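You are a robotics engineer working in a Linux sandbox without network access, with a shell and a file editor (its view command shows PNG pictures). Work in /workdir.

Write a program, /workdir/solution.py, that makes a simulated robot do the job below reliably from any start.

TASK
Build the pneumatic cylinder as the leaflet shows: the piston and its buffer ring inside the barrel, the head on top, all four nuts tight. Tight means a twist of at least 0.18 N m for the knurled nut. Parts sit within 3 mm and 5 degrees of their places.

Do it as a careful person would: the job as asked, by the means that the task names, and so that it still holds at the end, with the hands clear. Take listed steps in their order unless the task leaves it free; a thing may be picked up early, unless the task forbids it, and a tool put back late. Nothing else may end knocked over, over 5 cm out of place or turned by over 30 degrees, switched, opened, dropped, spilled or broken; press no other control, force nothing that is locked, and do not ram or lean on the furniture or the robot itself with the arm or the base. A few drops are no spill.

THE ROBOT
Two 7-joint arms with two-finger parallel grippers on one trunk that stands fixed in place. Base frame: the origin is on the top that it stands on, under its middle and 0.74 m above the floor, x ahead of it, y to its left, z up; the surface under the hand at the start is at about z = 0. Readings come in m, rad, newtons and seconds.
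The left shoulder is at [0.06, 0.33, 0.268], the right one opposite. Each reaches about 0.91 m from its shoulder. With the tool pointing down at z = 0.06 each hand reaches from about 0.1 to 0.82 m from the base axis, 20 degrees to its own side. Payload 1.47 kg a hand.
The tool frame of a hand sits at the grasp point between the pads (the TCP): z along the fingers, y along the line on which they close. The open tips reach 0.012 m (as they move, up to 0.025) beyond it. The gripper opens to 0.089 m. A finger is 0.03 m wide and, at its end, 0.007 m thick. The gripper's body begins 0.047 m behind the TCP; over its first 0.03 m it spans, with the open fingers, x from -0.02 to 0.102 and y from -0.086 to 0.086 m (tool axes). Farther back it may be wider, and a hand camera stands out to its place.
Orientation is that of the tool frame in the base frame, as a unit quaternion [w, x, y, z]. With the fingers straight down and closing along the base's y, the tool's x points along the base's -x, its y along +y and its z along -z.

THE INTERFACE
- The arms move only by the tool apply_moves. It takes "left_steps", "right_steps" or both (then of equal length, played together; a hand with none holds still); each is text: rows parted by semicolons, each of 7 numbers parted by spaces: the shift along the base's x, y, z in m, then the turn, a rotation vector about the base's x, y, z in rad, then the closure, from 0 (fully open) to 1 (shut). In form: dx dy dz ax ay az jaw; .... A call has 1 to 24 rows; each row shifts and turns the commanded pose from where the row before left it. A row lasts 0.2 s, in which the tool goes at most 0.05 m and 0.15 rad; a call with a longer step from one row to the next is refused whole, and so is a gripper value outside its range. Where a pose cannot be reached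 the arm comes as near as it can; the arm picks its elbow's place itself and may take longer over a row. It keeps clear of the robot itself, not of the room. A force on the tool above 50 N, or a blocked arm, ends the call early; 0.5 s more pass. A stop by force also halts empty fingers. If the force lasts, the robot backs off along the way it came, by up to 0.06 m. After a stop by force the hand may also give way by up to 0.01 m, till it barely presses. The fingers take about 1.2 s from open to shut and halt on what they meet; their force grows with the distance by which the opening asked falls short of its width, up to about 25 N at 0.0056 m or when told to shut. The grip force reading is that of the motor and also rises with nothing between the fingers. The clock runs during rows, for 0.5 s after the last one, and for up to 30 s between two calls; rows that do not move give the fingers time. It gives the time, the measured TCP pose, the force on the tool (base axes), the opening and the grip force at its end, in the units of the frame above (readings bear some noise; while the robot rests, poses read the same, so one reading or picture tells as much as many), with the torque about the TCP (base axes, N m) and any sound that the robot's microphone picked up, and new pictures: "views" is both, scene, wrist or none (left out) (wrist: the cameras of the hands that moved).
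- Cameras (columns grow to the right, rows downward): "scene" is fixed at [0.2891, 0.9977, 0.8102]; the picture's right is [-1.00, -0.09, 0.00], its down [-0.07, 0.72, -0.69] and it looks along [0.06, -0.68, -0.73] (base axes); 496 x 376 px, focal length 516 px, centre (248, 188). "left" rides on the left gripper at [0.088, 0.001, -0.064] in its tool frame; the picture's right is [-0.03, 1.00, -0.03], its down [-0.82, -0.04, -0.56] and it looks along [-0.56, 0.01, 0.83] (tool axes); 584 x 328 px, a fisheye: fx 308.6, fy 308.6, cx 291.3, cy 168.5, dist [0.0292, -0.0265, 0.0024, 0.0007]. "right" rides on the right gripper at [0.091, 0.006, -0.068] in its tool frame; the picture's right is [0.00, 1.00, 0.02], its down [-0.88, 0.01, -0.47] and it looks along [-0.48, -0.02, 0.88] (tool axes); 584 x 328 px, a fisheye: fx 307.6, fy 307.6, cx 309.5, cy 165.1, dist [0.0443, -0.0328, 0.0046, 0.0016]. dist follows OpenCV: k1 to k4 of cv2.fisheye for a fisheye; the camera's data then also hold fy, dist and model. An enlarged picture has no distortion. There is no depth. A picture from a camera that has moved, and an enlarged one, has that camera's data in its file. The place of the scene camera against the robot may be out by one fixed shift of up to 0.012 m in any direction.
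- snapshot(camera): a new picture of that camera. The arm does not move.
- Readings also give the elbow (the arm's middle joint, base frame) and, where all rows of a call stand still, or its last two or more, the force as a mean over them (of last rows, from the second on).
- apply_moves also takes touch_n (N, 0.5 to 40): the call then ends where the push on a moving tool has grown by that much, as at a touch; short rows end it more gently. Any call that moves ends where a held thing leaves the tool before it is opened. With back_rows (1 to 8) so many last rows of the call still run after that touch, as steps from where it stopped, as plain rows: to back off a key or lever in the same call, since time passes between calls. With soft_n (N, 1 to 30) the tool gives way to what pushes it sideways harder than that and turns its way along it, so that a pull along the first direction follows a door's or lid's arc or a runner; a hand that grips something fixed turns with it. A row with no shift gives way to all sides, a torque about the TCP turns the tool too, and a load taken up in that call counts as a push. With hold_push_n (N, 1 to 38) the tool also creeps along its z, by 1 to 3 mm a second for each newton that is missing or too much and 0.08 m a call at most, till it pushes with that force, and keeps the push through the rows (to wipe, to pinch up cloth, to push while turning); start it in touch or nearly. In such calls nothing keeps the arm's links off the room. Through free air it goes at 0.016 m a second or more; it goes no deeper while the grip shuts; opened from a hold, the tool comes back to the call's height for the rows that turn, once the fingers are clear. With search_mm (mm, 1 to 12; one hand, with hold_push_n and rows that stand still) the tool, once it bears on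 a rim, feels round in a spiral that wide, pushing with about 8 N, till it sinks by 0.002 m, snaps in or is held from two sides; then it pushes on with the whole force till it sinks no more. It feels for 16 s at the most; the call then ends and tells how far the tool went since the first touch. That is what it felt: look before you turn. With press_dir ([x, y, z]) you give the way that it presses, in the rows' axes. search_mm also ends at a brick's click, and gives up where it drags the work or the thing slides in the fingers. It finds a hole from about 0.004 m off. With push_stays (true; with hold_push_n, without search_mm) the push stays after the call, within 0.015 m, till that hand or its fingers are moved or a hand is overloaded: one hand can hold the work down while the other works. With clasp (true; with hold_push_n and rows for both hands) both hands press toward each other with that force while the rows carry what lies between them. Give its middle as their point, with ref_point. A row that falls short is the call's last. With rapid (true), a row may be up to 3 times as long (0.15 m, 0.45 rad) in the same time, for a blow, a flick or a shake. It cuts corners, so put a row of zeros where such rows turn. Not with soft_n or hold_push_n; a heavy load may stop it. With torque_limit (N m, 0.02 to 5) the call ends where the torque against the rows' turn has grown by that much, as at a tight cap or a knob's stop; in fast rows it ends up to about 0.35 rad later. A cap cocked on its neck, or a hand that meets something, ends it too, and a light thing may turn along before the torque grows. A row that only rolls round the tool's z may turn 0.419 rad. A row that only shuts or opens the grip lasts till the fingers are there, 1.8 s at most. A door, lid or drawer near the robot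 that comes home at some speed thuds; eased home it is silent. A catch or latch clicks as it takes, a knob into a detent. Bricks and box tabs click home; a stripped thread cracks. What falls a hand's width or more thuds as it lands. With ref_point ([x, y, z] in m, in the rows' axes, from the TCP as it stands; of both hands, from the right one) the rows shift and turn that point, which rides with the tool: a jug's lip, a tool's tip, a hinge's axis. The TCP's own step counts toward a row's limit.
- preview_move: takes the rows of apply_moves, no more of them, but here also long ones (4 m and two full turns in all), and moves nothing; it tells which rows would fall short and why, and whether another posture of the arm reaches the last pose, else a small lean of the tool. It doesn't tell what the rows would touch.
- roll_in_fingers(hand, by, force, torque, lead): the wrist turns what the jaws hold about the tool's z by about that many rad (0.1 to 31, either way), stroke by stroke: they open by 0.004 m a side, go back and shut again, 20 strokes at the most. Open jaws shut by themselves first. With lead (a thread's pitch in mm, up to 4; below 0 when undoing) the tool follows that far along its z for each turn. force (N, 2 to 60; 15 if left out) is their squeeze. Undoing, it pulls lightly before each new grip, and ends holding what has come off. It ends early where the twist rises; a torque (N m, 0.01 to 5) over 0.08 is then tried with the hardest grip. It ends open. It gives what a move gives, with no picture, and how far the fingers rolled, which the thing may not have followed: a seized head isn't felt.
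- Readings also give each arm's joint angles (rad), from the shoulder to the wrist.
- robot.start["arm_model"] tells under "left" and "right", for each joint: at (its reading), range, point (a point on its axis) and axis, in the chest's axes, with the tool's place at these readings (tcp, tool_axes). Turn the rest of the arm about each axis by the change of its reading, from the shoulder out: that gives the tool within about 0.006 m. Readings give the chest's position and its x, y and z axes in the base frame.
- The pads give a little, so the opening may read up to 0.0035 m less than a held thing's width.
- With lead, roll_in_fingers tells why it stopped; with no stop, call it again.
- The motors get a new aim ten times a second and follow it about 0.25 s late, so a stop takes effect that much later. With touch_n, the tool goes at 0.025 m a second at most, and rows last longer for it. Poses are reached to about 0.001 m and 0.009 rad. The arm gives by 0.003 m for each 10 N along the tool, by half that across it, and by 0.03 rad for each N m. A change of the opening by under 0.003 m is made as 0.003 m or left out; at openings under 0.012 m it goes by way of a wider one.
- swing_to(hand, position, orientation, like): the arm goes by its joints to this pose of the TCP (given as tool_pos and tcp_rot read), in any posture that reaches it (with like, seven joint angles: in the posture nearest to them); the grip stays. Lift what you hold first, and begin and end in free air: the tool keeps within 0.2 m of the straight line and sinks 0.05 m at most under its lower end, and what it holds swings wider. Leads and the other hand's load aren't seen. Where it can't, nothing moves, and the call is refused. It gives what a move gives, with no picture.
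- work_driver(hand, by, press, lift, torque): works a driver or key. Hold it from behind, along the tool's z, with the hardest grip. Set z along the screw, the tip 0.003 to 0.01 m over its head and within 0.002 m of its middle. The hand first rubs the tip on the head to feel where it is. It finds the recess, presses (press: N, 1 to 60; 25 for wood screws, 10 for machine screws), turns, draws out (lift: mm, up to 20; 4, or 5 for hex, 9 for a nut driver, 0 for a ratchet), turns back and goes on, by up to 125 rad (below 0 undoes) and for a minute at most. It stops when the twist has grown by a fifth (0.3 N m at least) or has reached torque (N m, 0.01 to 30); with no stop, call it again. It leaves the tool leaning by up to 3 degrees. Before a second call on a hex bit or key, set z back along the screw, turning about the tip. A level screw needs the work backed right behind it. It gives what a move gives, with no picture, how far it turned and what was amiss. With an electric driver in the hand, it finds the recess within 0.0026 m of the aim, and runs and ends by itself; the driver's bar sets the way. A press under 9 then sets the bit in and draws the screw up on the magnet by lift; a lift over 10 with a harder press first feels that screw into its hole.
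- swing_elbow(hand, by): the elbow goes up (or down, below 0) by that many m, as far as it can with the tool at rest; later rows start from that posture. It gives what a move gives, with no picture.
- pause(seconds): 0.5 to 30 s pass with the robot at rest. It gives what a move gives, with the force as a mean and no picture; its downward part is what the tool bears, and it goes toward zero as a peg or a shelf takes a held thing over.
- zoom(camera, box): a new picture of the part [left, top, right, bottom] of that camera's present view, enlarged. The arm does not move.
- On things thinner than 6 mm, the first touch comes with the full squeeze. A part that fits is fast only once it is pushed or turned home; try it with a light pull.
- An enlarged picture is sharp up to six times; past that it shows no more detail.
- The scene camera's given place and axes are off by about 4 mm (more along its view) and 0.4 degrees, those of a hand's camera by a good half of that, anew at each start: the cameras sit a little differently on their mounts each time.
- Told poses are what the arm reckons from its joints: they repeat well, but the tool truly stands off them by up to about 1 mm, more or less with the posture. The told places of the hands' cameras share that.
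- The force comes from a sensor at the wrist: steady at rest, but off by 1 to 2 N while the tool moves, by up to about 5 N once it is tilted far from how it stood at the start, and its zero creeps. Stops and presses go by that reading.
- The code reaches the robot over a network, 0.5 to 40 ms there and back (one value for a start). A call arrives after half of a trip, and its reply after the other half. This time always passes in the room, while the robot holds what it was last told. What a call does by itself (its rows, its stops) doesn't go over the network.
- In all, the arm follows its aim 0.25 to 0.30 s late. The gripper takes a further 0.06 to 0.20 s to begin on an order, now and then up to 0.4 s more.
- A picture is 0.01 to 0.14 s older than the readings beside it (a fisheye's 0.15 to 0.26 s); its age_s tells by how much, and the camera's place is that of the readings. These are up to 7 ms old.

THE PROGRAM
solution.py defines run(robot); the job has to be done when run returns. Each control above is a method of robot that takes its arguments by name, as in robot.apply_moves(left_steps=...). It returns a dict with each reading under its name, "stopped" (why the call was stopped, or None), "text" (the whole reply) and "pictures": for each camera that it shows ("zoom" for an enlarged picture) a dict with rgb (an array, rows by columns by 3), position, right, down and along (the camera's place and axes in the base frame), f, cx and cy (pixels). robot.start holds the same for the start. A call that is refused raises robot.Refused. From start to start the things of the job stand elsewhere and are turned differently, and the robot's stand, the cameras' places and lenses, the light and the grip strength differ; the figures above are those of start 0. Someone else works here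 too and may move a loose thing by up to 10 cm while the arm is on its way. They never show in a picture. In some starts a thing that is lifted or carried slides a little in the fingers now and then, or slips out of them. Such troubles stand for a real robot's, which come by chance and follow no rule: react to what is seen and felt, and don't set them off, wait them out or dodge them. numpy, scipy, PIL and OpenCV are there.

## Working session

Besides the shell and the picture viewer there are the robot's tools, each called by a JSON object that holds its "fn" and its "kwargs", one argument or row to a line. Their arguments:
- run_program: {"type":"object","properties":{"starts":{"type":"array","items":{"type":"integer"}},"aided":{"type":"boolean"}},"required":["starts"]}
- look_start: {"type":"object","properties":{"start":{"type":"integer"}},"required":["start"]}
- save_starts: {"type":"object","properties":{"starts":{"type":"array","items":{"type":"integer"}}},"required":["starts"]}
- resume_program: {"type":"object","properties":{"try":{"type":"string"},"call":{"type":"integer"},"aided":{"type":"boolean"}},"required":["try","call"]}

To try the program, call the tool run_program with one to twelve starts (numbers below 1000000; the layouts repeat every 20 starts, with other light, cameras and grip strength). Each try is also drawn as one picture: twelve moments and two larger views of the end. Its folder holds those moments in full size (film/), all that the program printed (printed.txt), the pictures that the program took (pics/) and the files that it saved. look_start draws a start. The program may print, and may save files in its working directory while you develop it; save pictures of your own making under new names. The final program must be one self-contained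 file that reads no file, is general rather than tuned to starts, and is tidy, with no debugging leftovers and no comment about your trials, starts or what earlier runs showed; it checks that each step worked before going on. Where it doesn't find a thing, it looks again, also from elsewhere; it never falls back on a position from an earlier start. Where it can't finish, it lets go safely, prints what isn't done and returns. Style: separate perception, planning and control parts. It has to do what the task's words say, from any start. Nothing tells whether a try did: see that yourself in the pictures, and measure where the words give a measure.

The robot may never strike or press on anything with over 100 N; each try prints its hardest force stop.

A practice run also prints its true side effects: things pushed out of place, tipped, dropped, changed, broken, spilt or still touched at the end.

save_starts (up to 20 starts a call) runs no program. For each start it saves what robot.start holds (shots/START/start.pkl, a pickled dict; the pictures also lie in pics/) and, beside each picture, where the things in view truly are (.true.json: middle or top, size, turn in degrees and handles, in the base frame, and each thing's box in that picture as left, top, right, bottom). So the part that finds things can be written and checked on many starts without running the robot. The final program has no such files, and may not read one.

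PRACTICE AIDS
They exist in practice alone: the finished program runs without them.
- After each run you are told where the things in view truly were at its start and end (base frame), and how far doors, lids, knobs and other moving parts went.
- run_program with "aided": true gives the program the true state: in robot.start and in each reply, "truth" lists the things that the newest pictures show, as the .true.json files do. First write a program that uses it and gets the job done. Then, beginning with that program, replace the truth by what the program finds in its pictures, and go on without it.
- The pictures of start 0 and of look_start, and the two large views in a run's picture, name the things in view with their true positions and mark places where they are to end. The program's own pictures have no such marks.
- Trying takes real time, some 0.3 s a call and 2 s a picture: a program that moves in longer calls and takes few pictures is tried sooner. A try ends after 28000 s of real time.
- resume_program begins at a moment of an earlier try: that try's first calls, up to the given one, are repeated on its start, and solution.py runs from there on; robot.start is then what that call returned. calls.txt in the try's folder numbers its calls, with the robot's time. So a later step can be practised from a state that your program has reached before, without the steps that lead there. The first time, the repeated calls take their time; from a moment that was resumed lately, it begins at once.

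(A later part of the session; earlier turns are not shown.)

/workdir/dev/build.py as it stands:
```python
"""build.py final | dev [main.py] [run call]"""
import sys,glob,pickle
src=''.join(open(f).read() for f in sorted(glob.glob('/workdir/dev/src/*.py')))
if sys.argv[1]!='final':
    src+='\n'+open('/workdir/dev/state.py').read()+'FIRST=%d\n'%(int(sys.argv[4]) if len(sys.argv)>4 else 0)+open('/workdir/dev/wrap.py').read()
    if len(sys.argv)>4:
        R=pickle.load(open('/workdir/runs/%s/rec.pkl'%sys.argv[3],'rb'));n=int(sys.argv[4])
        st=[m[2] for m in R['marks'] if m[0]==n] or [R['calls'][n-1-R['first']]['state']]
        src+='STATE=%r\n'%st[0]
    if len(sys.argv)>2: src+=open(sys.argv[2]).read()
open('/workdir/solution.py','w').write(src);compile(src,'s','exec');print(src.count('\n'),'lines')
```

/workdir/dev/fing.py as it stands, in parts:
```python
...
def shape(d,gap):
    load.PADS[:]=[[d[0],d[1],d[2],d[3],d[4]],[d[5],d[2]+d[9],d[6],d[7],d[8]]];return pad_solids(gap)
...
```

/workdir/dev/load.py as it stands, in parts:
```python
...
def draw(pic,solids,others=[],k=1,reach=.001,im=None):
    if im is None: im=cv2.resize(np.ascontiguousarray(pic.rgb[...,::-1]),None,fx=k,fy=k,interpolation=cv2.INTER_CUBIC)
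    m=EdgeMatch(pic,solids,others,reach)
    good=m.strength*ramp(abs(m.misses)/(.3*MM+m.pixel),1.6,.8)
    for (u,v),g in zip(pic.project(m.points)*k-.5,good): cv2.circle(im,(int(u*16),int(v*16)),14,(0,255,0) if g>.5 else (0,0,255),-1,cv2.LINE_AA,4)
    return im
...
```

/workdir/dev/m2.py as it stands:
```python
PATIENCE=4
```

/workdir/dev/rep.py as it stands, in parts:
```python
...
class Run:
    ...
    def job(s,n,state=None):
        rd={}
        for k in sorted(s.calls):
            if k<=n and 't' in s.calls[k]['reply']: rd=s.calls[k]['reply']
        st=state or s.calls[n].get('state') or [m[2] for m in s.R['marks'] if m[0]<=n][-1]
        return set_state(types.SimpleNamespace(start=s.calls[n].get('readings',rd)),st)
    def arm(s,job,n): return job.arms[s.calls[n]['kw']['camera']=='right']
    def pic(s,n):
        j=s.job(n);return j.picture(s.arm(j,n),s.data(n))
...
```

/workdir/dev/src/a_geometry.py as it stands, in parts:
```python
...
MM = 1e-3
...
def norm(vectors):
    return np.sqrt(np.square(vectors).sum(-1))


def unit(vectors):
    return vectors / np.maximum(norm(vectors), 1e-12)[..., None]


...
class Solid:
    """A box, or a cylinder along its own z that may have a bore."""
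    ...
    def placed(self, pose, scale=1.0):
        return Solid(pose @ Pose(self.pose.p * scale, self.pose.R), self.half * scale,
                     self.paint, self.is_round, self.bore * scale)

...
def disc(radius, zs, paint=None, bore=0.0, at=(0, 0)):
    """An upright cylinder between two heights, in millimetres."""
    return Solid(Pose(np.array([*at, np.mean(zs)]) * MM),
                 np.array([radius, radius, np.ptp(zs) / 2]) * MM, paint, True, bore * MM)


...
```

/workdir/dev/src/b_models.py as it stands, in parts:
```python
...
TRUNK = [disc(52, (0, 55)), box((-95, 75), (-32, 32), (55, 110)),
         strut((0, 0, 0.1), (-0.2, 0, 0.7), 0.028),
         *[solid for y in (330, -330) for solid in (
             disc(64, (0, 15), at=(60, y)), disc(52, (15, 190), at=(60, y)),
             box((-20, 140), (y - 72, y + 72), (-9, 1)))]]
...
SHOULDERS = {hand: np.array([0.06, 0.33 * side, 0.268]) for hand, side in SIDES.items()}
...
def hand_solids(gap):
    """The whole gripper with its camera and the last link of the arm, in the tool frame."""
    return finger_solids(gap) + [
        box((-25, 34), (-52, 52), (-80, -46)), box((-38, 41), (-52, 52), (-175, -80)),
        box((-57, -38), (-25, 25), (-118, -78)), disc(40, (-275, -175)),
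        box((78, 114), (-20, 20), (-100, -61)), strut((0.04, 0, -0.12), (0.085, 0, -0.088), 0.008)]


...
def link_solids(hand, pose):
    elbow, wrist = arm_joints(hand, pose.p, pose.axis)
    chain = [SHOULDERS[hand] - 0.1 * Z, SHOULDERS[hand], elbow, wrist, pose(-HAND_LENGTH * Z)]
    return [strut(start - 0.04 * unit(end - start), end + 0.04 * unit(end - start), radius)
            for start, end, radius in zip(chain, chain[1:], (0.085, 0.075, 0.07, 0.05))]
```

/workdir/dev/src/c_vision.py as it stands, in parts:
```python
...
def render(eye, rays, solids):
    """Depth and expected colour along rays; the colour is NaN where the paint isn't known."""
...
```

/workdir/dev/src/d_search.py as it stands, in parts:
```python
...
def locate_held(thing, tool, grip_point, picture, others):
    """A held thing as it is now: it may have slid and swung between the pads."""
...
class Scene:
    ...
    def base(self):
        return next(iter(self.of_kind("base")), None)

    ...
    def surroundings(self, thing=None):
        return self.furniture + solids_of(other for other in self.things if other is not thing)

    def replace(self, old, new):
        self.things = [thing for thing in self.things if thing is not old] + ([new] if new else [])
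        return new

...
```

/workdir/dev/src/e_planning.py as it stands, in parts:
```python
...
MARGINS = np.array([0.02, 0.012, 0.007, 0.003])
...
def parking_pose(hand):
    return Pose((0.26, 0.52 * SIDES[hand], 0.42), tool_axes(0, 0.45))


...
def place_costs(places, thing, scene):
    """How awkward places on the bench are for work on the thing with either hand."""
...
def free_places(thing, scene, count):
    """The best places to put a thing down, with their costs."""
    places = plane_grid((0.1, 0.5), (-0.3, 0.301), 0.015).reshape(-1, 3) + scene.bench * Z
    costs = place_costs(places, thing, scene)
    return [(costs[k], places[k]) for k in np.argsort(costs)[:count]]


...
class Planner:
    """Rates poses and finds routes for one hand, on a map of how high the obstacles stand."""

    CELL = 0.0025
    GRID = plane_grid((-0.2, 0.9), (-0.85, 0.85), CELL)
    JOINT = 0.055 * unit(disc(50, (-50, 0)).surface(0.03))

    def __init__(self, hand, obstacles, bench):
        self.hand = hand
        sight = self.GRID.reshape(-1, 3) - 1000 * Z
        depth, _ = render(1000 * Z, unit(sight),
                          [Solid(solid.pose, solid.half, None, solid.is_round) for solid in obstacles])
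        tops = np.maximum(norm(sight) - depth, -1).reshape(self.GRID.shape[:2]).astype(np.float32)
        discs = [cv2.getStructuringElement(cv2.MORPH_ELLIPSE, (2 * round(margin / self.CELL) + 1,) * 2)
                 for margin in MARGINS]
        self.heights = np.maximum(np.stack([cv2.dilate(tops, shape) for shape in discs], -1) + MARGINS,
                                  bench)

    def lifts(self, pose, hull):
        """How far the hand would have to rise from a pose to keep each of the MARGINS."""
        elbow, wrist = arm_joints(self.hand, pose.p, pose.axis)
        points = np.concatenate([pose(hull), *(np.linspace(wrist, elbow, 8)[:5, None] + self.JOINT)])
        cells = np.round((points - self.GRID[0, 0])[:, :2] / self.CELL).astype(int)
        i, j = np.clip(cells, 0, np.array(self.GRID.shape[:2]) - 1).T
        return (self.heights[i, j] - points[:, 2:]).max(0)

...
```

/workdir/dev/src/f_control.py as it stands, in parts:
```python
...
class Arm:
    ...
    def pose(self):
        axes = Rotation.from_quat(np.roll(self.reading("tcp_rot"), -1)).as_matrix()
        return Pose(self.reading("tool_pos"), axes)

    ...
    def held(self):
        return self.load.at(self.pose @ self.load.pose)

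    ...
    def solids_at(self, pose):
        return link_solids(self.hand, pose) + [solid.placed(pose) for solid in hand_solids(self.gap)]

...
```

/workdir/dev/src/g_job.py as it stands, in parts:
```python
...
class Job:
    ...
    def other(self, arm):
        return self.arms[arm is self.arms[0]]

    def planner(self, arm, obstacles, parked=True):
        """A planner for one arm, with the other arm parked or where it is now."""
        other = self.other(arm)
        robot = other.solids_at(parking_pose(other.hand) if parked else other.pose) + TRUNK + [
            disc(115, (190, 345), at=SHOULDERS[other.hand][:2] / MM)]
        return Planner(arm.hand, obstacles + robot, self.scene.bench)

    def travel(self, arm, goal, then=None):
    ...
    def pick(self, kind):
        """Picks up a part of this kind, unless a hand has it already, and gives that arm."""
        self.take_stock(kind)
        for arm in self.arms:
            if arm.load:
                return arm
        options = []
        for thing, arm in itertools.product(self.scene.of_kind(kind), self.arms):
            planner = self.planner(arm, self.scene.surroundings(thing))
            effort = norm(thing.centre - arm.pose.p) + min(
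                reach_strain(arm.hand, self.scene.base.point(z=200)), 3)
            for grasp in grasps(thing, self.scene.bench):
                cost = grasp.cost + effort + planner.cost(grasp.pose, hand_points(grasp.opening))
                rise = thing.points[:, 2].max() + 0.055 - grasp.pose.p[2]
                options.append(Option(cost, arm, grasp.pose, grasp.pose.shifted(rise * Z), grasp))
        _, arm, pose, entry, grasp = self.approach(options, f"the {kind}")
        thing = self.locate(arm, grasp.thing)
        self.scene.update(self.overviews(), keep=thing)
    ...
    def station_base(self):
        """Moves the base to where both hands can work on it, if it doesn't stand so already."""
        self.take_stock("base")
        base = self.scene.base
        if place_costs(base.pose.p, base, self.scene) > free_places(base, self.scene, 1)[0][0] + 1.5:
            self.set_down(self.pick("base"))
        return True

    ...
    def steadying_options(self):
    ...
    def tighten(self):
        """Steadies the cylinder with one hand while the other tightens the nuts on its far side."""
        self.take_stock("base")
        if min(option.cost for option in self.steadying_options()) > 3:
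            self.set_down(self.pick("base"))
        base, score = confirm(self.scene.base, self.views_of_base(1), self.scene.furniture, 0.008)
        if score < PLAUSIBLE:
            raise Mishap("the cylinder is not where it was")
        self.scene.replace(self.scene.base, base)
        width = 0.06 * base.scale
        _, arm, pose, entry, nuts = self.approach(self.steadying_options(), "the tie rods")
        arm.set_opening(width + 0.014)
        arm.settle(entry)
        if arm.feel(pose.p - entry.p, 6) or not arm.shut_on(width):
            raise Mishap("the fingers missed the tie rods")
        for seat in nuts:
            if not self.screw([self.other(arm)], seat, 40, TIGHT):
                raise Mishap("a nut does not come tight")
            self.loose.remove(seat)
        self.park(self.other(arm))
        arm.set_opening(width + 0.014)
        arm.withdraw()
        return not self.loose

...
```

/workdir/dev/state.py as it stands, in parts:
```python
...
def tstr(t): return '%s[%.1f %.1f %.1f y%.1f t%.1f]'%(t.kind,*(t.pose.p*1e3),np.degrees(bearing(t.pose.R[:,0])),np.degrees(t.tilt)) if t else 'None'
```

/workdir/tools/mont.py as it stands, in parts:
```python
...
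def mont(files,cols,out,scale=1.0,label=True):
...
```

```bash
cd /workdir/dev; python - <<'E'
import re
def sub(f,a,b):
    s=open(f).read();assert s.count(a)==1,(f,a,s.count(a));open(f,'w').write(s.replace(a,b))
sub('src/e_planning.py','''    def __init__(self, hand, obstacles, bench):
        self.hand = hand
        sight = self.GRID.reshape(-1, 3) - 1000 * Z
        depth, _ = render(1000 * Z, unit(sight),
                          [Solid(solid.pose, solid.half, None, solid.is_round) for solid in obstacles])
        tops = np.maximum(norm(sight) - depth, -1).reshape(self.GRID.shape[:2]).astype(np.float32)
        discs = [cv2.getStructuringElement(cv2.MORPH_ELLIPSE, (2 * round(margin / self.CELL) + 1,) * 2)
                 for margin in MARGINS]
        self.heights = np.maximum(np.stack([cv2.dilate(tops, shape) for shape in discs], -1) + MARGINS,
                                  bench)
''','''    def __init__(self, hand, obstacles, overhead, bench):
        """What hangs overhead is in the way only above the height HEADROOM."""
        self.hand = hand
        below = np.maximum(self.height_map(obstacles), bench)
        self.heights = np.stack([below, np.maximum(below, self.height_map(overhead))])

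    def height_map(self, solids):
        """The tops of the solids as seen from far above, grown by each of the MARGINS."""
        sight = self.GRID.reshape(-1, 3) - 1000 * Z
        depth, _ = render(1000 * Z, unit(sight),
                          [Solid(solid.pose, solid.half, None, solid.is_round) for solid in solids])
        tops = np.maximum(norm(sight) - depth, -1).reshape(self.GRID.shape[:2]).astype(np.float32)
        discs = [cv2.getStructuringElement(cv2.MORPH_ELLIPSE, (2 * round(margin / self.CELL) + 1,) * 2)
                 for margin in MARGINS]
        return np.stack([cv2.dilate(tops, shape) for shape in discs], -1) + MARGINS.astype(np.float32)
''')
sub('src/e_planning.py',"    CELL = 0.0025\n","    CELL, HEADROOM = 0.0025, 0.17\n")
sub('src/e_planning.py',"self.heights[i, j] - points","self.heights[1 * (points[:, 2] > self.HEADROOM), i, j] - points")
sub('src/g_job.py','''        robot = other.solids_at(parking_pose(other.hand) if parked else other.pose) + TRUNK + [
            disc(115, (190, 345), at=SHOULDERS[other.hand][:2] / MM)]
        return Planner(arm.hand, obstacles + robot, self.scene.bench)
''','''        pose = parking_pose(other.hand) if parked else other.pose
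        hand = [solid.placed(pose) for solid in hand_solids(other.gap)]
        links = link_solids(other.hand, pose) + [disc(120, (190, 345), at=SHOULDERS[other.hand][:2] / MM)]
        return Planner(arm.hand, obstacles + TRUNK + hand * (not parked and bool(other.way_out)),
                       links + hand, self.scene.bench)
''')
sub('src/g_job.py','''        base = self.scene.base
        if place_costs(base.pose.p, base, self.scene) > free_places(base, self.scene, 1)[0][0] + 1.5:''','''        base = self.scene.base
        if not base or place_costs(base.pose.p, base, self.scene) > free_places(base, self.scene, 1)[0][0] + 1.5:''')
sub('src/g_job.py','''            effort = norm(thing.centre - arm.pose.p) + min(''','''            effort = norm(thing.centre - arm.pose.p) + (kind != "base") * min(''')
sub('src/g_job.py','''        if min(option.cost for option in self.steadying_options()) > 3:''','''        if not self.scene.base or min(option.cost for option in self.steadying_options()) > 3:''')
E
cat > ed.py <<'E'
def sub(f,a,b,n=1):
    f='/workdir/dev/src/'+[x for x in __import__('os').listdir('/workdir/dev/src') if x.startswith(f)][0] if len(f)==1 else f
    s=open(f).read();assert s.count(a)==n,(f,a[:60],s.count(a));open(f,'w').write(s.replace(a,b))
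E
echo "PATIENCE=3" > m2.py; cd ..; python dev/build.py dev dev/m2.py
```

```text
1808 lines
```

{"fn": "run_program", "kwargs": {
  "starts": [0,1,2,3,4,5],
  "aided": true
}}

```text
start 0: the program ran to its end; ended at 238 s after 153 calls; force stops 0; side effects: ac nut2 is still touched; picture: runs/018_start0/film.png
truly, at the start (base frame, m): cylinder base middle [0.409, 0.527, 0.052], turned 110.0 degrees; cylinder barrel middle [0.58, 0.563, 0.033], turned -157.0 degrees; piston middle [0.32, 0.137, 0.049], turned -151.0 degrees; buffer ring middle [0.331, 0.249, 0.006], turned 23.0 degrees; cylinder head middle [0.498, 0.405, 0.015], turned -58.0 degrees; knurled nut middle [0.32, 0.334, 0.012], turned -43.0 degrees; knurled nut middle [0.262, 0.362, 0.012], turned 73.0 degrees; knurled nut middle [0.167, 0.083, 0.012], turned -68.0 degrees; knurled nut middle [0.125, -0.062, 0.012], turned -69.0 degrees; cylinder leaflet middle [0.562, 0.077, 0.137], turned -136.0 degrees
truly, at the end (base frame, m): cylinder base middle [0.235, -0.037, 0.053], turned -1.0 degrees; cylinder barrel middle [0.236, -0.029, 0.054], turned 172.0 degrees; piston middle [0.236, -0.029, 0.076], turned -121.0 degrees; buffer ring middle [0.236, -0.029, 0.048], turned 42.0 degrees; cylinder head middle [0.236, -0.029, 0.097], turned -90.0 degrees; knurled nut middle [0.32, 0.334, 0.012], turned -43.0 degrees; knurled nut middle [0.262, 0.362, 0.012], turned 73.0 degrees; knurled nut middle [0.261, -0.003, 0.117], turned 38.0 degrees; knurled nut middle [0.125, -0.062, 0.012], turned -69.0 degrees; cylinder leaflet middle [0.562, 0.077, 0.137], turned -136.0 degrees
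"solution.py", line 1807, in main
    def main(rec): _run(rec)
                   ~~~~^^^^^
  File "solution.py", line 1723, in run
    job.build()
    ~~~~~~~~~^^
  File "solution.py", line 1711, in build
    self.persist(self.fit, seat)
    ~~~~~~~~~~~~^^^^^^^^^^^^^^^^
  File "solution.py", line 1700, in persist
    if step(*arguments):
       ~~~~^^^^^^^^^^^^
  File "solution.py", line 1788, in g
    try: return f(self,*a,**k)
                ~^^^^^^^^^^^^^
  File "solution.py", line 1604, in fit
    arm.stroke(0, min(arm.twist + 2.4, 4), 0, arm.pose.p[2], SNUG)
    ~~~~~~~~~~^^^^^^^^^^^^^^^^^^^^^^^^^^^^^^^^^^^^^^^^^^^^^^^^^^^^
  File "solution.py", line 1312, in stroke
    regrip = [np.append(sag * Z, STILL[3:])] * (abs(sag) > MM) + self.rolls(back, ROLL)
             ~~~~~~~~~~~~~~~~~~~~~~~~~~~~~~~~^~~~~~~~~~~~~~~~~
TypeError: can't multiply sequence by non-int of type 'numpy.bool'

start 1: the program ran to its end; ended at 196 s after 132 calls; force stops 0; side effects: ac nut1 is still touched; picture: runs/018_start1/film.png
truly, at the start (base frame, m): cylinder base middle [0.185, 0.092, 0.055], turned -54.0 degrees; cylinder barrel middle [0.478, 0.419, 0.034], turned -155.0 degrees; piston middle [0.265, -0.166, 0.051], turned 65.0 degrees; buffer ring middle [0.545, 0.225, 0.005], turned -96.0 degrees; cylinder head middle [0.361, 0.32, 0.014], turned 161.0 degrees; knurled nut middle [0.332, -0.095, 0.011], turned -128.0 degrees; knurled nut middle [0.287, 0.188, 0.011], turned -39.0 degrees; knurled nut middle [0.422, 0.272, 0.011], turned -21.0 degrees; knurled nut middle [0.305, -0.019, 0.011], turned -163.0 degrees; cylinder leaflet middle [0.569, 0.01, 0.129], turned -139.0 degrees
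truly, at the end (base frame, m): cylinder base middle [0.186, 0.092, 0.055], turned -54.0 degrees; cylinder barrel middle [0.194, 0.097, 0.057], turned -135.0 degrees; piston middle [0.194, 0.096, 0.08], turned 71.0 degrees; buffer ring middle [0.193, 0.096, 0.05], turned -137.0 degrees; cylinder head middle [0.194, 0.097, 0.103], turned 126.0 degrees; knurled nut middle [0.332, -0.095, 0.011], turned -128.0 degrees; knurled nut middle [0.155, 0.104, 0.124], turned 81.0 degrees; knurled nut middle [0.422, 0.272, 0.011], turned -21.0 degrees; knurled nut middle [0.305, -0.019, 0.011], turned -163.0 degrees; cylinder leaflet middle [0.569, 0.01, 0.129], turned -139.0 degrees
"solution.py", line 1807, in main
    def main(rec): _run(rec)
                   ~~~~^^^^^
  File "solution.py", line 1723, in run
    job.build()
    ~~~~~~~~~^^
  File "solution.py", line 1711, in build
    self.persist(self.fit, seat)
    ~~~~~~~~~~~~^^^^^^^^^^^^^^^^
  File "solution.py", line 1700, in persist
    if step(*arguments):
       ~~~~^^^^^^^^^^^^
  File "solution.py", line 1788, in g
    try: return f(self,*a,**k)
                ~^^^^^^^^^^^^^
  File "solution.py", line 1604, in fit
    arm.stroke(0, min(arm.twist + 2.4, 4), 0, arm.pose.p[2], SNUG)
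    ~~~~~~~~~~^^^^^^^^^^^^^^^^^^^^^^^^^^^^^^^^^^^^^^^^^^^^^^^^^^^^
  File "solution.py", line 1312, in stroke
    regrip = [np.append(sag * Z, STILL[3:])] * (abs(sag) > MM) + self.rolls(back, ROLL)
             ~~~~~~~~~~~~~~~~~~~~~~~~~~~~~~~~^~~~~~~~~~~~~~~~~
TypeError: can't multiply sequence by non-int of type 'numpy.bool'

start 2: the program ran to its end; ended at 159 s after 112 calls; force stops 0; side effects: ac piston is still touched; picture: runs/018_start2/film.png
truly, at the start (base frame, m): cylinder base middle [0.227, 0.292, 0.048], turned 145.0 degrees; cylinder barrel middle [0.417, 0.339, 0.027], turned 25.0 degrees; piston middle [0.226, -0.089, 0.044], turned 52.0 degrees; buffer ring middle [0.5, 0.342, -0.001], turned -134.0 degrees; cylinder head middle [0.564, 0.294, 0.008], turned 70.0 degrees; knurled nut middle [0.205, 0.05, 0.005], turned 157.0 degrees; knurled nut middle [0.307, 0.191, 0.005], turned -154.0 degrees; knurled nut middle [0.145, 0.176, 0.005], turned 149.0 degrees; knurled nut middle [0.298, 0.009, 0.005], turned -99.0 degrees; cylinder leaflet middle [0.613, 0.014, 0.13], turned -140.0 degrees
truly, at the end (base frame, m): cylinder base middle [0.437, 0.142, 0.048], turned 36.0 degrees; cylinder barrel middle [0.431, 0.149, 0.11], turned 60.0 degrees; piston middle [0.433, 0.149, 0.18], turned 72.0 degrees; buffer ring middle [0.5, 0.342, -0.001], turned -134.0 degrees; cylinder head middle [0.564, 0.294, 0.008], turned 70.0 degrees; knurled nut middle [0.205, 0.05, 0.005], turned 157.0 degrees; knurled nut middle [0.307, 0.191, 0.005], turned -154.0 degrees; knurled nut middle [0.145, 0.176, 0.005], turned 149.0 degrees; knurled nut middle [0.298, 0.009, 0.005], turned -99.0 degrees; cylinder leaflet middle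 [0.613, 0.014, 0.13], turned -140.0 degrees
Trying again: the piston did not go down onto its seat.
Trying again: the piston did not go down onto its seat.
Trying again: the piston did not go down onto its seat.
Not finished: it failed too often.

start 3: the program ran to its end; ended at 236 s after 152 calls; force stops 0; side effects: ac nut3 is still touched; picture: runs/018_start3/film.png
truly, at the start (base frame, m): cylinder base middle [0.344, 0.413, 0.054], turned 174.0 degrees; cylinder barrel middle [0.512, 0.22, 0.033], turned 54.0 degrees; piston middle [0.395, 0.225, 0.05], turned -29.0 degrees; buffer ring middle [0.46, 0.343, 0.004], turned 40.0 degrees; cylinder head middle [0.642, 0.307, 0.013], turned 58.0 degrees; knurled nut middle [0.145, 0.154, 0.01], turned -41.0 degrees; knurled nut middle [0.308, 0.277, 0.01], turned 117.0 degrees; knurled nut middle [0.356, 0.064, 0.01], turned -66.0 degrees; knurled nut middle [0.312, 0.113, 0.01], turned -18.0 degrees; cylinder leaflet middle [0.555, -0.006, 0.124], turned -141.0 degrees
truly, at the end (base frame, m): cylinder base middle [0.221, -0.01, 0.054], turned -1.0 degrees; cylinder barrel middle [0.222, 0.0, 0.055], turned 68.0 degrees; piston middle [0.222, 0.0, 0.078], turned -15.0 degrees; buffer ring middle [0.222, 0.001, 0.049], turned 57.0 degrees; cylinder head middle [0.222, 0.0, 0.101], turned 89.0 degrees; knurled nut middle [0.145, 0.154, 0.01], turned -41.0 degrees; knurled nut middle [0.308, 0.277, 0.01], turned 117.0 degrees; knurled nut middle [0.356, 0.064, 0.01], turned -66.0 degrees; knurled nut middle [0.249, 0.027, 0.122], turned 77.0 degrees; cylinder leaflet middle [0.555, -0.006, 0.124], turned -141.0 degrees
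"solution.py", line 1807, in main
    def main(rec): _run(rec)
                   ~~~~^^^^^
  File "solution.py", line 1723, in run
    job.build()
    ~~~~~~~~~^^
  File "solution.py", line 1711, in build
    self.persist(self.fit, seat)
    ~~~~~~~~~~~~^^^^^^^^^^^^^^^^
  File "solution.py", line 1700, in persist
    if step(*arguments):
       ~~~~^^^^^^^^^^^^
  File "solution.py", line 1788, in g
    try: return f(self,*a,**k)
                ~^^^^^^^^^^^^^
  File "solution.py", line 1604, in fit
    arm.stroke(0, min(arm.twist + 2.4, 4), 0, arm.pose.p[2], SNUG)
    ~~~~~~~~~~^^^^^^^^^^^^^^^^^^^^^^^^^^^^^^^^^^^^^^^^^^^^^^^^^^^^
  File "solution.py", line 1312, in stroke
    regrip = [np.append(sag * Z, STILL[3:])] * (abs(sag) > MM) + self.rolls(back, ROLL)
             ~~~~~~~~~~~~~~~~~~~~~~~~~~~~~~~~^~~~~~~~~~~~~~~~~
TypeError: can't multiply sequence by non-int of type 'numpy.bool'

start 4: the program ran to its end; ended at 233 s after 151 calls; force stops 0; side effects: ac nut0 is still touched; picture: runs/018_start4/film.png
truly, at the start (base frame, m): cylinder base middle [0.134, -0.197, 0.046], turned -38.0 degrees; cylinder barrel middle [0.458, -0.365, 0.025], turned -141.0 degrees; piston middle [0.106, 0.112, 0.042], turned 29.0 degrees; buffer ring middle [0.321, 0.118, -0.002], turned -71.0 degrees; cylinder head middle [0.382, 0.208, 0.006], turned -58.0 degrees; knurled nut middle [0.347, -0.067, 0.003], turned 152.0 degrees; knurled nut middle [0.296, -0.321, 0.003], turned 5.0 degrees; knurled nut middle [0.308, -0.166, 0.003], turned -123.0 degrees; knurled nut middle [0.319, -0.236, 0.003], turned 50.0 degrees; cylinder leaflet middle [0.544, -0.058, 0.117], turned -94.0 degrees
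truly, at the end (base frame, m): cylinder base middle [0.218, -0.016, 0.046], turned -89.0 degrees; cylinder barrel middle [0.227, -0.017, 0.047], turned -48.0 degrees; piston middle [0.227, -0.017, 0.07], turned 14.0 degrees; buffer ring middle [0.227, -0.017, 0.041], turned -76.0 degrees; cylinder head middle [0.227, -0.017, 0.093], turned -90.0 degrees; knurled nut middle [0.2, 0.01, 0.111], turned -35.0 degrees; knurled nut middle [0.296, -0.321, 0.003], turned 5.0 degrees; knurled nut middle [0.308, -0.166, 0.003], turned -123.0 degrees; knurled nut middle [0.319, -0.236, 0.003], turned 50.0 degrees; cylinder leaflet middle [0.544, -0.058, 0.117], turned -94.0 degrees
Trying again: the base slipped out of the fingers.
"solution.py", line 1807, in main
    def main(rec): _run(rec)
                   ~~~~^^^^^
  File "solution.py", line 1723, in run
    job.build()
    ~~~~~~~~~^^
  File "solution.py", line 1711, in build
    self.persist(self.fit, seat)
    ~~~~~~~~~~~~^^^^^^^^^^^^^^^^
  File "solution.py", line 1700, in persist
    if step(*arguments):
       ~~~~^^^^^^^^^^^^
  File "solution.py", line 1788, in g
    try: return f(self,*a,**k)
                ~^^^^^^^^^^^^^
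  File "solution.py", line 1604, in fit
    arm.stroke(0, min(arm.twist + 2.4, 4), 0, arm.pose.p[2], SNUG)
    ~~~~~~~~~~^^^^^^^^^^^^^^^^^^^^^^^^^^^^^^^^^^^^^^^^^^^^^^^^^^^^
  File "solution.py", line 1312, in stroke
    regrip = [np.append(sag * Z, STILL[3:])] * (abs(sag) > MM) + self.rolls(back, ROLL)
             ~~~~~~~~~~~~~~~~~~~~~~~~~~~~~~~~^~~~~~~~~~~~~~~~~
TypeError: can't multiply sequence by non-int of type 'numpy.bool'

start 5: the program ran to its end; ended at 245 s after 150 calls; force stops 0; side effects: ac nut0 is still touched; picture: runs/018_start5/film.png
truly, at the start (base frame, m): cylinder base middle [0.19, 0.15, 0.052], turned 41.0 degrees; cylinder barrel middle [0.329, 0.16, 0.03], turned -110.0 degrees; piston middle [0.202, 0.01, 0.048], turned -5.0 degrees; buffer ring middle [0.327, -0.018, 0.0], turned 180.0 degrees; cylinder head middle [0.342, 0.352, 0.009], turned -168.0 degrees; knurled nut middle [0.273, -0.043, 0.006], turned -146.0 degrees; knurled nut middle [0.284, -0.269, 0.006], turned -95.0 degrees; knurled nut middle [0.459, -0.17, 0.006], turned 159.0 degrees; knurled nut middle [0.432, -0.035, 0.006], turned -61.0 degrees; cylinder leaflet middle [0.591, 0.004, 0.117], turned -90.0 degrees
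truly, at the end (base frame, m): cylinder base middle [0.19, 0.15, 0.052], turned 41.0 degrees; cylinder barrel middle [0.184, 0.158, 0.054], turned -129.0 degrees; piston middle [0.184, 0.158, 0.078], turned 50.0 degrees; buffer ring middle [0.184, 0.158, 0.047], turned -139.0 degrees; cylinder head middle [0.184, 0.157, 0.102], turned -139.0 degrees; knurled nut middle [0.186, 0.198, 0.123], turned -159.0 degrees; knurled nut middle [0.284, -0.269, 0.006], turned -95.0 degrees; knurled nut middle [0.459, -0.17, 0.006], turned 159.0 degrees; knurled nut middle [0.432, -0.035, 0.006], turned -61.0 degrees; cylinder leaflet middle [0.591, 0.004, 0.117], turned -90.0 degrees
"solution.py", line 1807, in main
    def main(rec): _run(rec)
                   ~~~~^^^^^
  File "solution.py", line 1723, in run
    job.build()
    ~~~~~~~~~^^
  File "solution.py", line 1711, in build
    self.persist(self.fit, seat)
    ~~~~~~~~~~~~^^^^^^^^^^^^^^^^
  File "solution.py", line 1700, in persist
    if step(*arguments):
       ~~~~^^^^^^^^^^^^
  File "solution.py", line 1788, in g
    try: return f(self,*a,**k)
                ~^^^^^^^^^^^^^
  File "solution.py", line 1604, in fit
    arm.stroke(0, min(arm.twist + 2.4, 4), 0, arm.pose.p[2], SNUG)
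    ~~~~~~~~~~^^^^^^^^^^^^^^^^^^^^^^^^^^^^^^^^^^^^^^^^^^^^^^^^^^^^
  File "solution.py", line 1312, in stroke
    regrip = [np.append(sag * Z, STILL[3:])] * (abs(sag) > MM) + self.rolls(back, ROLL)
             ~~~~~~~~~~~~~~~~~~~~~~~~~~~~~~~~^~~~~~~~~~~~~~~~~
TypeError: can't multiply sequence by non-int of type 'numpy.bool'
```

```bash
cd /workdir; sed -n '/> station_base/,$p' runs/018_start2/log.txt | cut -c1-190 | head -70; echo; sed -n '/> station_base/,/> fit 0/p' runs/018_start4/log.txt | grep -v PREVIEW | cut -c1-190
```

```text
33 56 > station_base
34 58    mv l 1 d 0.0 0.0 0.0 -> 223.7 185.1 192.0 h-1.568 p0.001 j7 -1.13 F 0.0 0.0 0.1 T 0.0 g 78.1  
36 61    mv l 13 d 20.1 83.7 -34.8 -> 243.8 268.7 156.9 h-0.620 p0.000 j7 -0.58 F -0.4 0.0 0.3 T 0.0 g 78.1  
36 61   approach the base: left cost 1.57 pitch 0.00
37 61   confirm base[222.0 284.3 -9.1 y144.5 t0.0] moved 0.2 -0.1 -0.2 score 0.78
40 65    mv l 17 d 0.0 0.0 -63.3 touch_n=5 -> 243.8 268.8 93.2 h-0.620 p0.000 j7 -0.58 F -0.1 -0.3 0.2 T 0.0 g 78.1  
41 67    mv l 1 d 0.0 0.0 0.0 -> 243.9 268.7 93.4 h-0.620 p0.000 j7 -0.59 F 0.3 -0.6 0.2 T -0.05 g 59.5  
42 69    mv l 3 d -27.1 19.4 21.4 -> 216.5 288.1 114.5 h-0.620 p0.001 j7 0.01 F -0.1 0.1 -5.2 T -0.01 g 59.5  
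43 70    mv l 2 d 0.0 0.0 15.0 -> 216.6 288.2 129.9 h-0.620 p0.003 j7 0.01 F -0.2 0.0 -5.4 T 0.01 g 59.5  
43 70 > set_down
44 70   locate_held base slid [-7.6  0.1 -1.2] turn [-0.1 -2.  -0.2] q 0.62
46 80    mv l 23 d 212.3 -139.2 4.1 -> 429.1 148.9 134.1 h-2.518 p-0.004 j7 -1.60 F -0.4 0.0 -5.2 T 0.0 g 59.5  
46 80   approach a free place: left cost 1.20 pitch 0.00
47 82    mv l 8 d 0.0 0.0 -19.1 touch_n=5 -> 428.5 149.0 114.6 h-2.518 p-0.003 j7 -1.59 F -0.2 0.0 -5.2 T 0.0 g 59.5  
48 84    mv l 8 d -25.1 -18.1 -21.0 touch_n=8 -> 403.8 130.5 94.0 h-2.517 p-0.281 j7 -1.31 F -1.0 -0.9 -3.9 T 0.0 g 59.5  
49 86    mv l 6 d 0.0 0.0 -6.0 touch_n=6 -> 404.2 130.7 92.8 h-2.517 p-0.281 j7 -1.31 F -1.0 -0.8 -4.0 T 0.03 g 59.5 STOP stopped in row 6 (left hand): the force on the tool changed by as mu
50 87    mv l 1 d 0.0 0.0 0.0 -> 404.5 130.5 91.9 h-2.518 p-0.278 j7 -1.32 F -0.5 -0.9 -0.1 T 0.0 g 65.9  
51 88    mv l 4 d 0.0 0.0 65.3 -> 404.5 130.8 157.9 h-2.518 p-0.278 j7 -1.31 F -0.7 -0.9 -0.2 T 0.0 g 65.9  
52 88   confirm base[430.4 148.8 -8.1 y35.9 t0.0] moved -0.3 -1.4 0.8 score 0.80
52 88 > fit 0
54 93    mv l 14 d 14.9 209.8 -41.9 -> 419.5 340.8 115.9 h-1.565 p-0.003 j7 -0.97 F -0.2 -0.2 0.1 T 0.0 g 65.9  
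54 93   approach the barrel: left cost 0.25 pitch 0.00
55 93   confirm barrel[417.3 338.9 -8.6 y0.4 t0.0] moved -2.1 -1.8 0.3 score 0.77
57 93   recheck CHANGED head[561.3 292.6 22.2 y-110.4 t178.1] moved -3.8 -2.1 -0.1
58 94    mv l 1 d -2.2 -1.9 0.0 -> 417.2 338.6 116.0 h-1.568 p-0.001 j7 -0.96 F 0.0 -0.1 0.1 T -0.01 g 65.9  
59 98    mv l 15 d 0.0 0.0 -55.8 touch_n=5 -> 417.5 338.5 59.5 h-1.565 p-0.001 j7 -0.92 F -0.2 0.1 0.3 T 0.01 g 65.9  
60 99    mv l 1 d 0.0 0.0 0.0 -> 417.6 338.4 59.7 h-1.565 p-0.004 j7 -0.92 F -0.2 -0.1 0.4 T 0.01 g 47.7  
61 100    mv l 2 d 0.0 0.0 15.0 -> 417.3 338.5 74.7 h-1.568 p-0.004 j7 -0.94 F -0.2 0.1 -0.3 T -0.01 g 47.7  
63 105    mv l 15 d 13.4 -190.1 117.7 -> 430.7 147.5 192.8 h-0.941 p-0.004 j7 -0.17 F -0.1 0.1 -0.2 T -0.01 g 47.7  
63 105   approach the base: left cost 0.06 pitch -0.00
64 105   locate_held barrel slid [-0.3 -0.3 -1.4] turn [ 0.1 -0.   0.1] q 0.71
65 105   confirm base[431.7 149.4 -8.5 y36.0 t0.0] moved 1.3 0.6 -0.4 score 0.82
66 106    mv l 1 d 1.3 0.9 -10.2 -> 432.4 149.3 182.5 h-0.940 p-0.006 j7 -0.19 F 0.0 0.1 -0.3 T -0.01 g 47.7  
67 106    mv l 1 d 0.0 -0.8 0.0 -> 432.3 148.1 182.4 h-0.940 p-0.006 j7 -0.19 F 0.0 0.2 -0.2 T 0.0 g 47.7  
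68 112    mv l 24 d 0.0 0.0 -103.8 touch_n=7 -> 432.1 148.3 81.5 h-0.941 p-0.006 j7 -0.20 F -0.2 0.0 0.2 T -0.01 g 47.7 STOP stopped in row 24 (left hand): the force on the tool changed by a
69 113    mv l 1 d 0.0 0.0 0.0 -> 432.1 148.3 81.5 h-0.941 p-0.006 j7 -0.20 F -0.2 0.1 0.2 T 0.0 g 54.4  
70 115    mv l 6 d 0.0 0.0 110.9 -> 431.8 148.5 192.6 h-0.941 p-0.006 j7 -0.20 F 0.1 0.0 0.2 T -0.01 g 54.4  
71 115   confirm base[432.3 149.1 -8.5 y36.0 t0.0] moved 0.6 -0.3 -0.0 score 0.82
71 115 > fit 1
72 117    mv l 1 d 0.0 0.0 0.0 -> 432.0 148.4 192.4 h-0.941 p-0.006 j7 -0.20 F -0.1 -0.1 0.0 T -0.01 g 29.4  
74 123    mv l 24 d -203.9 -236.4 -16.3 -> 227.0 -86.9 177.0 h-2.881 p-0.002 j7 -1.54 F -0.5 0.1 0.2 T 0.0 g 29.4  
75 124    mv l 3 d 0.0 0.0 -26.1 -> 227.4 -87.1 149.6 h-2.885 p0.001 j7 -1.48 F -0.3 0.1 0.0 T 0.0 g 29.4  
75 124   approach the piston: left cost 0.35 pitch 0.00
76 124   confirm piston[226.5 -89.1 -8.6 y-0.2 t0.0] moved -1.6 -1.0 0.3 score 0.56
79 125    mv l 1 d -0.9 -2.0 0.0 -> 226.8 -89.3 150.3 h-2.885 p-0.000 j7 -1.47 F -0.3 -0.1 0.6 T -0.01 g 29.4  
80 129    mv l 16 d 0.0 0.0 -58.1 touch_n=5 -> 226.9 -89.0 92.7 h-2.885 p0.001 j7 -1.19 F -0.4 -0.1 0.2 T 0.0 g 29.4  
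81 130    mv l 1 d 0.0 0.0 0.0 -> 226.9 -88.9 92.6 h-2.885 p0.002 j7 -1.19 F -0.3 0.2 0.3 T 0.0 g 11.5  
82 131    mv l 2 d -0.4 -0.1 0.1 -> 226.9 -88.9 92.6 h-2.885 p0.001 j7 -1.19 F -0.5 0.1 0.3 T 0.0 g 11.5  
83 132    mv l 2 d 0.0 0.0 15.0 -> 226.1 -89.4 107.4 h-2.885 p0.001 j7 -1.20 F -0.3 0.2 -2.0 T -0.01 g 11.5  
85 138    mv l 20 d 206.6 238.7 117.5 -> 433.1 150.0 225.4 h-2.509 p0.005 j7 -1.50 F 0.0 0.0 -1.9 T 0.0 g 11.5  
85 138   approach the base: left cost 0.12 pitch 0.01
86 138   locate_held piston slid [-1.3  0.1  0.9] turn [-0.1 -2.9 -1.1] q 0.65
87 138   confirm base[431.5 148.4 -7.8 y36.0 t0.0] moved -0.8 -0.7 0.7 score 0.84
88 139    mv l 1 d 2.0 1.0 -6.9 -> 435.2 150.6 218.2 h-2.509 p0.053 j7 -1.52 F -0.1 0.1 -1.9 T 0.0 g 11.5  
89 139    mv l 1 d 0.0 0.0 0.0 -> 435.0 150.7 218.4 h-2.509 p0.058 j7 -1.52 F -0.2 0.2 -2.1 T -0.01 g 11.5  
90 140    mv l 1 d 0.0 0.7 0.0 -> 435.1 151.6 218.8 h-2.509 p0.064 j7 -1.53 F -0.2 0.5 -1.7 T 0.0 g 11.5  
91 143    mv l 24 d 0.0 0.0 -99.5 touch_n=7 -> 435.3 151.5 176.4 h-2.509 p0.065 j7 -1.52 F 0.0 0.3 -2.5 T 0.0 g 11.5 STOP stopped in row 11 (left hand): the force on the tool changed by as m
91 143 MISHAP the piston did not go down onto its seat
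91 143 > recover
92 144    mv l 3 d 0.0 0.0 48.5 -> 434.9 151.1 224.8 h-2.509 p0.065 j7 -1.54 F -0.1 0.3 -2.6 T 0.0 g 11.5  
94 144 > fit 1
96 146    mv l 6 d 0.2 -0.1 1.7 -> 435.6 151.7 226.0 h-2.520 p0.056 j7 -1.55 F -0.2 0.0 -2.5 T 0.0 g 11.5  
96 146   approach the base: left cost 0.10 pitch 0.06
97 146   locate_held piston slid [-1.7  0.1  0.3] turn [-0.  -1.3 -2.3] q 0.53
98 146   confirm base[431.7 148.4 -7.6 y36.0 t0.0] moved 0.2 -0.0 0.1 score 0.75
99 148    mv l 1 d 0.0 0.0 -7.1 -> 434.7 151.3 219.7 h-2.511 p0.075 j7 -1.55 F 0.0 0.3 -2.4 T 0.01 g 11.5  
100 150    mv l 24 d 0.0 0.0 -100.0 touch_n=7 -> 435.5 151.3 176.7 h-2.511 p0.082 j7 -1.53 F 0.1 0.2 -2.7 T 0.01 g 11.5 STOP stopped in row 11 (left hand): the force on the tool changed by a
100 150 MISHAP the piston did not go down onto its seat
100 150 > recover
101 152    mv l 3 d 0.0 0.0 49.8 -> 434.6 151.0 227.2 h-2.509 p0.080 j7 -1.55 F -0.2 0.2 -2.5 T 0.0 g 11.5  

34 58 > station_base
35 60    mv r 1 d 0.0 0.0 0.0 -> 225.8 -239.6 188.8 h-0.526 p0.003 j7 0.69 F 0.0 0.0 -0.3 T 0.0 g 78.0  
37 64    mv r 17 d -69.2 70.2 -32.4 -> 156.7 -169.9 156.7 h0.900 p-0.003 j7 -0.16 F -0.2 -0.2 0.0 T 0.0 g 78.0  
37 64   approach the base: right cost 1.92 pitch 0.00
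38 64   confirm base[139.8 -190.4 -9.5 y141.6 t0.0] moved -0.2 -0.0 -0.5 score 0.81
41 68    mv r 17 d 0.0 0.0 -64.0 touch_n=5 -> 156.9 -169.4 92.9 h0.900 p-0.003 j7 -0.15 F 0.0 0.0 0.0 T 0.0 g 78.0  
42 70    mv r 1 d 0.0 0.0 0.0 -> 156.9 -169.1 93.0 h0.900 p-0.002 j7 -0.15 F 0.1 0.5 0.0 T -0.02 g 59.2  
43 72    mv r 3 d -20.4 -25.7 20.9 -> 135.9 -195.9 113.9 h0.900 p-0.002 j7 0.67 F -0.1 -0.1 -5.5 T 0.0 g 59.2  
44 74    mv r 2 d 0.0 0.0 15.0 -> 136.6 -195.4 129.4 h0.900 p0.000 j7 0.68 F 0.0 -0.2 -5.3 T 0.0 g 59.2  
44 74 > set_down
45 74   locate_held base slid [-5.3  0.1  1. ] turn [-0.  -1.8  0.2] q 0.53
47 83    mv r 18 d 83.4 180.4 6.5 -> 220.5 -15.7 135.0 h0.008 p-0.002 j7 1.47 F 0.1 0.1 -0.3 T 0.0 g 21.6 STOP stopped in row 18 (right hand): the held thing left the tool; the commanded pos
47 83 MISHAP the base slipped out of the fingers
47 83 > recover
48 84    mv r 1 d 0.0 0.0 0.0 -> 220.3 -15.6 135.5 h0.008 p-0.002 j7 1.47 F 0.2 0.0 -0.2 T 0.0 g 28.7  
49 85    mv r 2 d 0.0 0.0 20.9 -> 220.6 -15.6 156.3 h0.008 p-0.002 j7 1.47 F -0.2 0.2 -0.2 T -0.01 g 28.7  
51 85   recognise base[226.8 -16.8 -9.7 y90.9 t0.0] score 0.82
51 85 > station_base
51 85 > fit 0
```

```bash
cd /workdir; grep -h "locate_held" runs/018*/log.txt | sort -k4,4 | cut -c1-100; cd dev; cat > held.py <<'E'
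from rep import *
ims=[]
for a in sys.argv[1:]:
    nm,n=a.rsplit(':',1);n=int(n);r=Run(nm);j=r.job(n);arm=r.arm(j,n);p=r.pic(n)
    h,q=locate_held(arm.held,arm.pose,arm.pose(arm.grasp.point),p,j.scene.surroundings())
    ims+=[draw(p,arm.held.solids),draw(p,h.solids)]
    print(a,q,tstr(arm.held),tstr(h),[t for t in r.calls[n]['reply'].get('truth',[]) if h.kind in t['name']][:1])
mont(ims,4,'/tmp/m.png',.75)
E
export OMP_NUM_THREADS=1; python held.py 018:2:86 018:2:97 $(cd ..; for s in 0 1; do echo 018:$s:$(grep "locate_held piston" runs/018_start$s/log.txt | cut -d' ' -f1); done)
```

```text
46 76   locate_held barrel slid [-0.2 -0.1 -0.7] turn [ 0.1 -0.7  0.6] q 0.77
53 94   locate_held barrel slid [-0.1  0.3  0.4] turn [-0.2 -0.3 -0.5] q 0.78
64 105   locate_held barrel slid [-0.3 -0.3 -1.4] turn [ 0.1 -0.   0.1] q 0.71
64 106   locate_held barrel slid [-0.   0.1  0.6] turn [-0.  -0.3  0.1] q 0.71
67 115   locate_held barrel slid [ 0.   0.6 -0.1] turn [-0.2 -0.3 -1.1] q 0.68
67 119   locate_held barrel slid [-1.8 -0.3  0.8] turn [ 0.1 -0.5  0.2] q 0.63
44 70   locate_held base slid [-7.6  0.1 -1.2] turn [-0.1 -2.  -0.2] q 0.62
45 71   locate_held base slid [ 5.8 -0.1  0.5] turn [0.1 1.4 0.6] q 0.82
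45 73   locate_held base slid [-0.5  0.7  1.4] turn [-0.1 -2.2  0.2] q 0.80
45 74   locate_held base slid [-5.3  0.1  1. ] turn [-0.  -1.8  0.2] q 0.53
108 164   locate_held head slid [0.1 0.2 0.1] turn [-0.  -0.  -0.1] q 0.86
122 203   locate_held head slid [-0.5  0.1 -0.2] turn [-0.2 -1.   0.1] q 0.77
127 201   locate_held head slid [-0.1 -0.6  0.2] turn [0.1 0.3 0.1] q 0.89
130 208   locate_held head slid [-0.2  0.1 -0.2] turn [-0.1 -0.2  0.1] q 0.84
131 208   locate_held head slid [0.4 0.5 0.2] turn [-0.1 -0.1  0. ] q 0.84
127 191   locate_held nut slid [-0.3 -0.1 -0.2] turn [ 0.1 -1.   0.9] q 0.73
145 240   locate_held nut slid [ 0.3 -0.  -1.5] turn [ 0.  -2.1  0.1] q 0.61
147 229   locate_held nut slid [-1.5 -0.2  0.6] turn [ 0.   0.6 -0.2] q 0.77
149 232   locate_held nut slid [-1.5  0.4  1.3] turn [-0.   0.3  0.2] q 0.79
149 234   locate_held nut slid [-0.9  0.2  0.8] turn [-0.  1.  0.] q 0.81
106 154   locate_held piston slid [-2.3 -0.  -0.2] turn [ 0.  -1.5 -0. ] q 0.51
69 109   locate_held piston slid [-0.5 -0.2 -0.2] turn [ 0.1 -0.1  0.1] q 0.65
79 138   locate_held piston slid [-1.9  0.3  1.8] turn [-0.1 -1.9 -0.8] q 0.70
86 138   locate_held piston slid [-1.3  0.1  0.9] turn [-0.1 -2.9 -1.1] q 0.65
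87 148   locate_held piston slid [-1.1 -0.4  1.3] turn [ 0.1 -1.8  0.9] q 0.73
88 147   locate_held piston slid [-0.5 -0.2  0.4] turn [ 0.2 -0.1 -0.1] q 0.77
89 145   locate_held piston slid [0.1 0.6 0.2] turn [-0.2  0.1  0. ] q 0.72
97 146   locate_held piston slid [-1.7  0.1  0.3] turn [-0.  -1.3 -2.3] q 0.53
105 174   locate_held ring slid [-1.3 -0.3  0.9] turn [ 0.1 -1.2  0.4] q 0.79
108 175   locate_held ring slid [-1.4  0.3  1.1] turn [ 0.  -1.7  0.2] q 0.76
109 176   locate_held ring slid [-1.8  0.2  1.4] turn [ 0.  -1.8 -0. ] q 0.78
88 139   locate_held ring slid [-1.5  0.   1.2] turn [ 0.1 -1.5  0.6] q 0.73
99 165   locate_held ring slid [-0.3 -0.  -0.1] turn [ 0.  -1.8  0.1] q 0.79
018:2:86 0.6456765940648248 piston[433.1 149.5 124.2 y21.4 t0.3] piston[434.1 150.3 123.2 y22.5 t3.0] [{'name': 'piston', 'centre': [0.433, 0.15, 0.177], 'size': [0.038, 0.038, 0.104], 'yaw': 73.0, 'tilt': 0, 'foot_top_z': [0.125, 0.229]}]
018:2:97 0.5307774444558007 piston[432.4 149.0 123.9 y21.9 t0.2] piston[433.7 150.0 123.6 y24.1 t1.4] [{'name': 'piston', 'centre': [0.433, 0.15, 0.178], 'size': [0.038, 0.038, 0.104], 'yaw': 73.0, 'tilt': 2, 'foot_top_z': [0.125, 0.231]}]
018:0:88 0.7685886872409381 piston[234.1 -30.5 126.8 y29.5 t0.2] piston[234.4 -30.0 126.3 y29.6 t0.2] [{'name': 'piston', 'centre': [0.235, -0.03, 0.175], 'size': [0.037, 0.037, 0.098], 'yaw': -121.0, 'tilt': 0, 'foot_top_z': [0.126, 0.225]}]
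018:1:69 0.6518834139226473 piston[193.7 97.5 133.9 y5.5 t0.3] piston[194.2 97.6 134.1 y5.4 t0.4] [{'name': 'piston', 'centre': [0.194, 0.097, 0.187], 'size': [0.039, 0.039, 0.106], 'yaw': 71.0, 'tilt': 0, 'foot_top_z': [0.133, 0.24]}]
```

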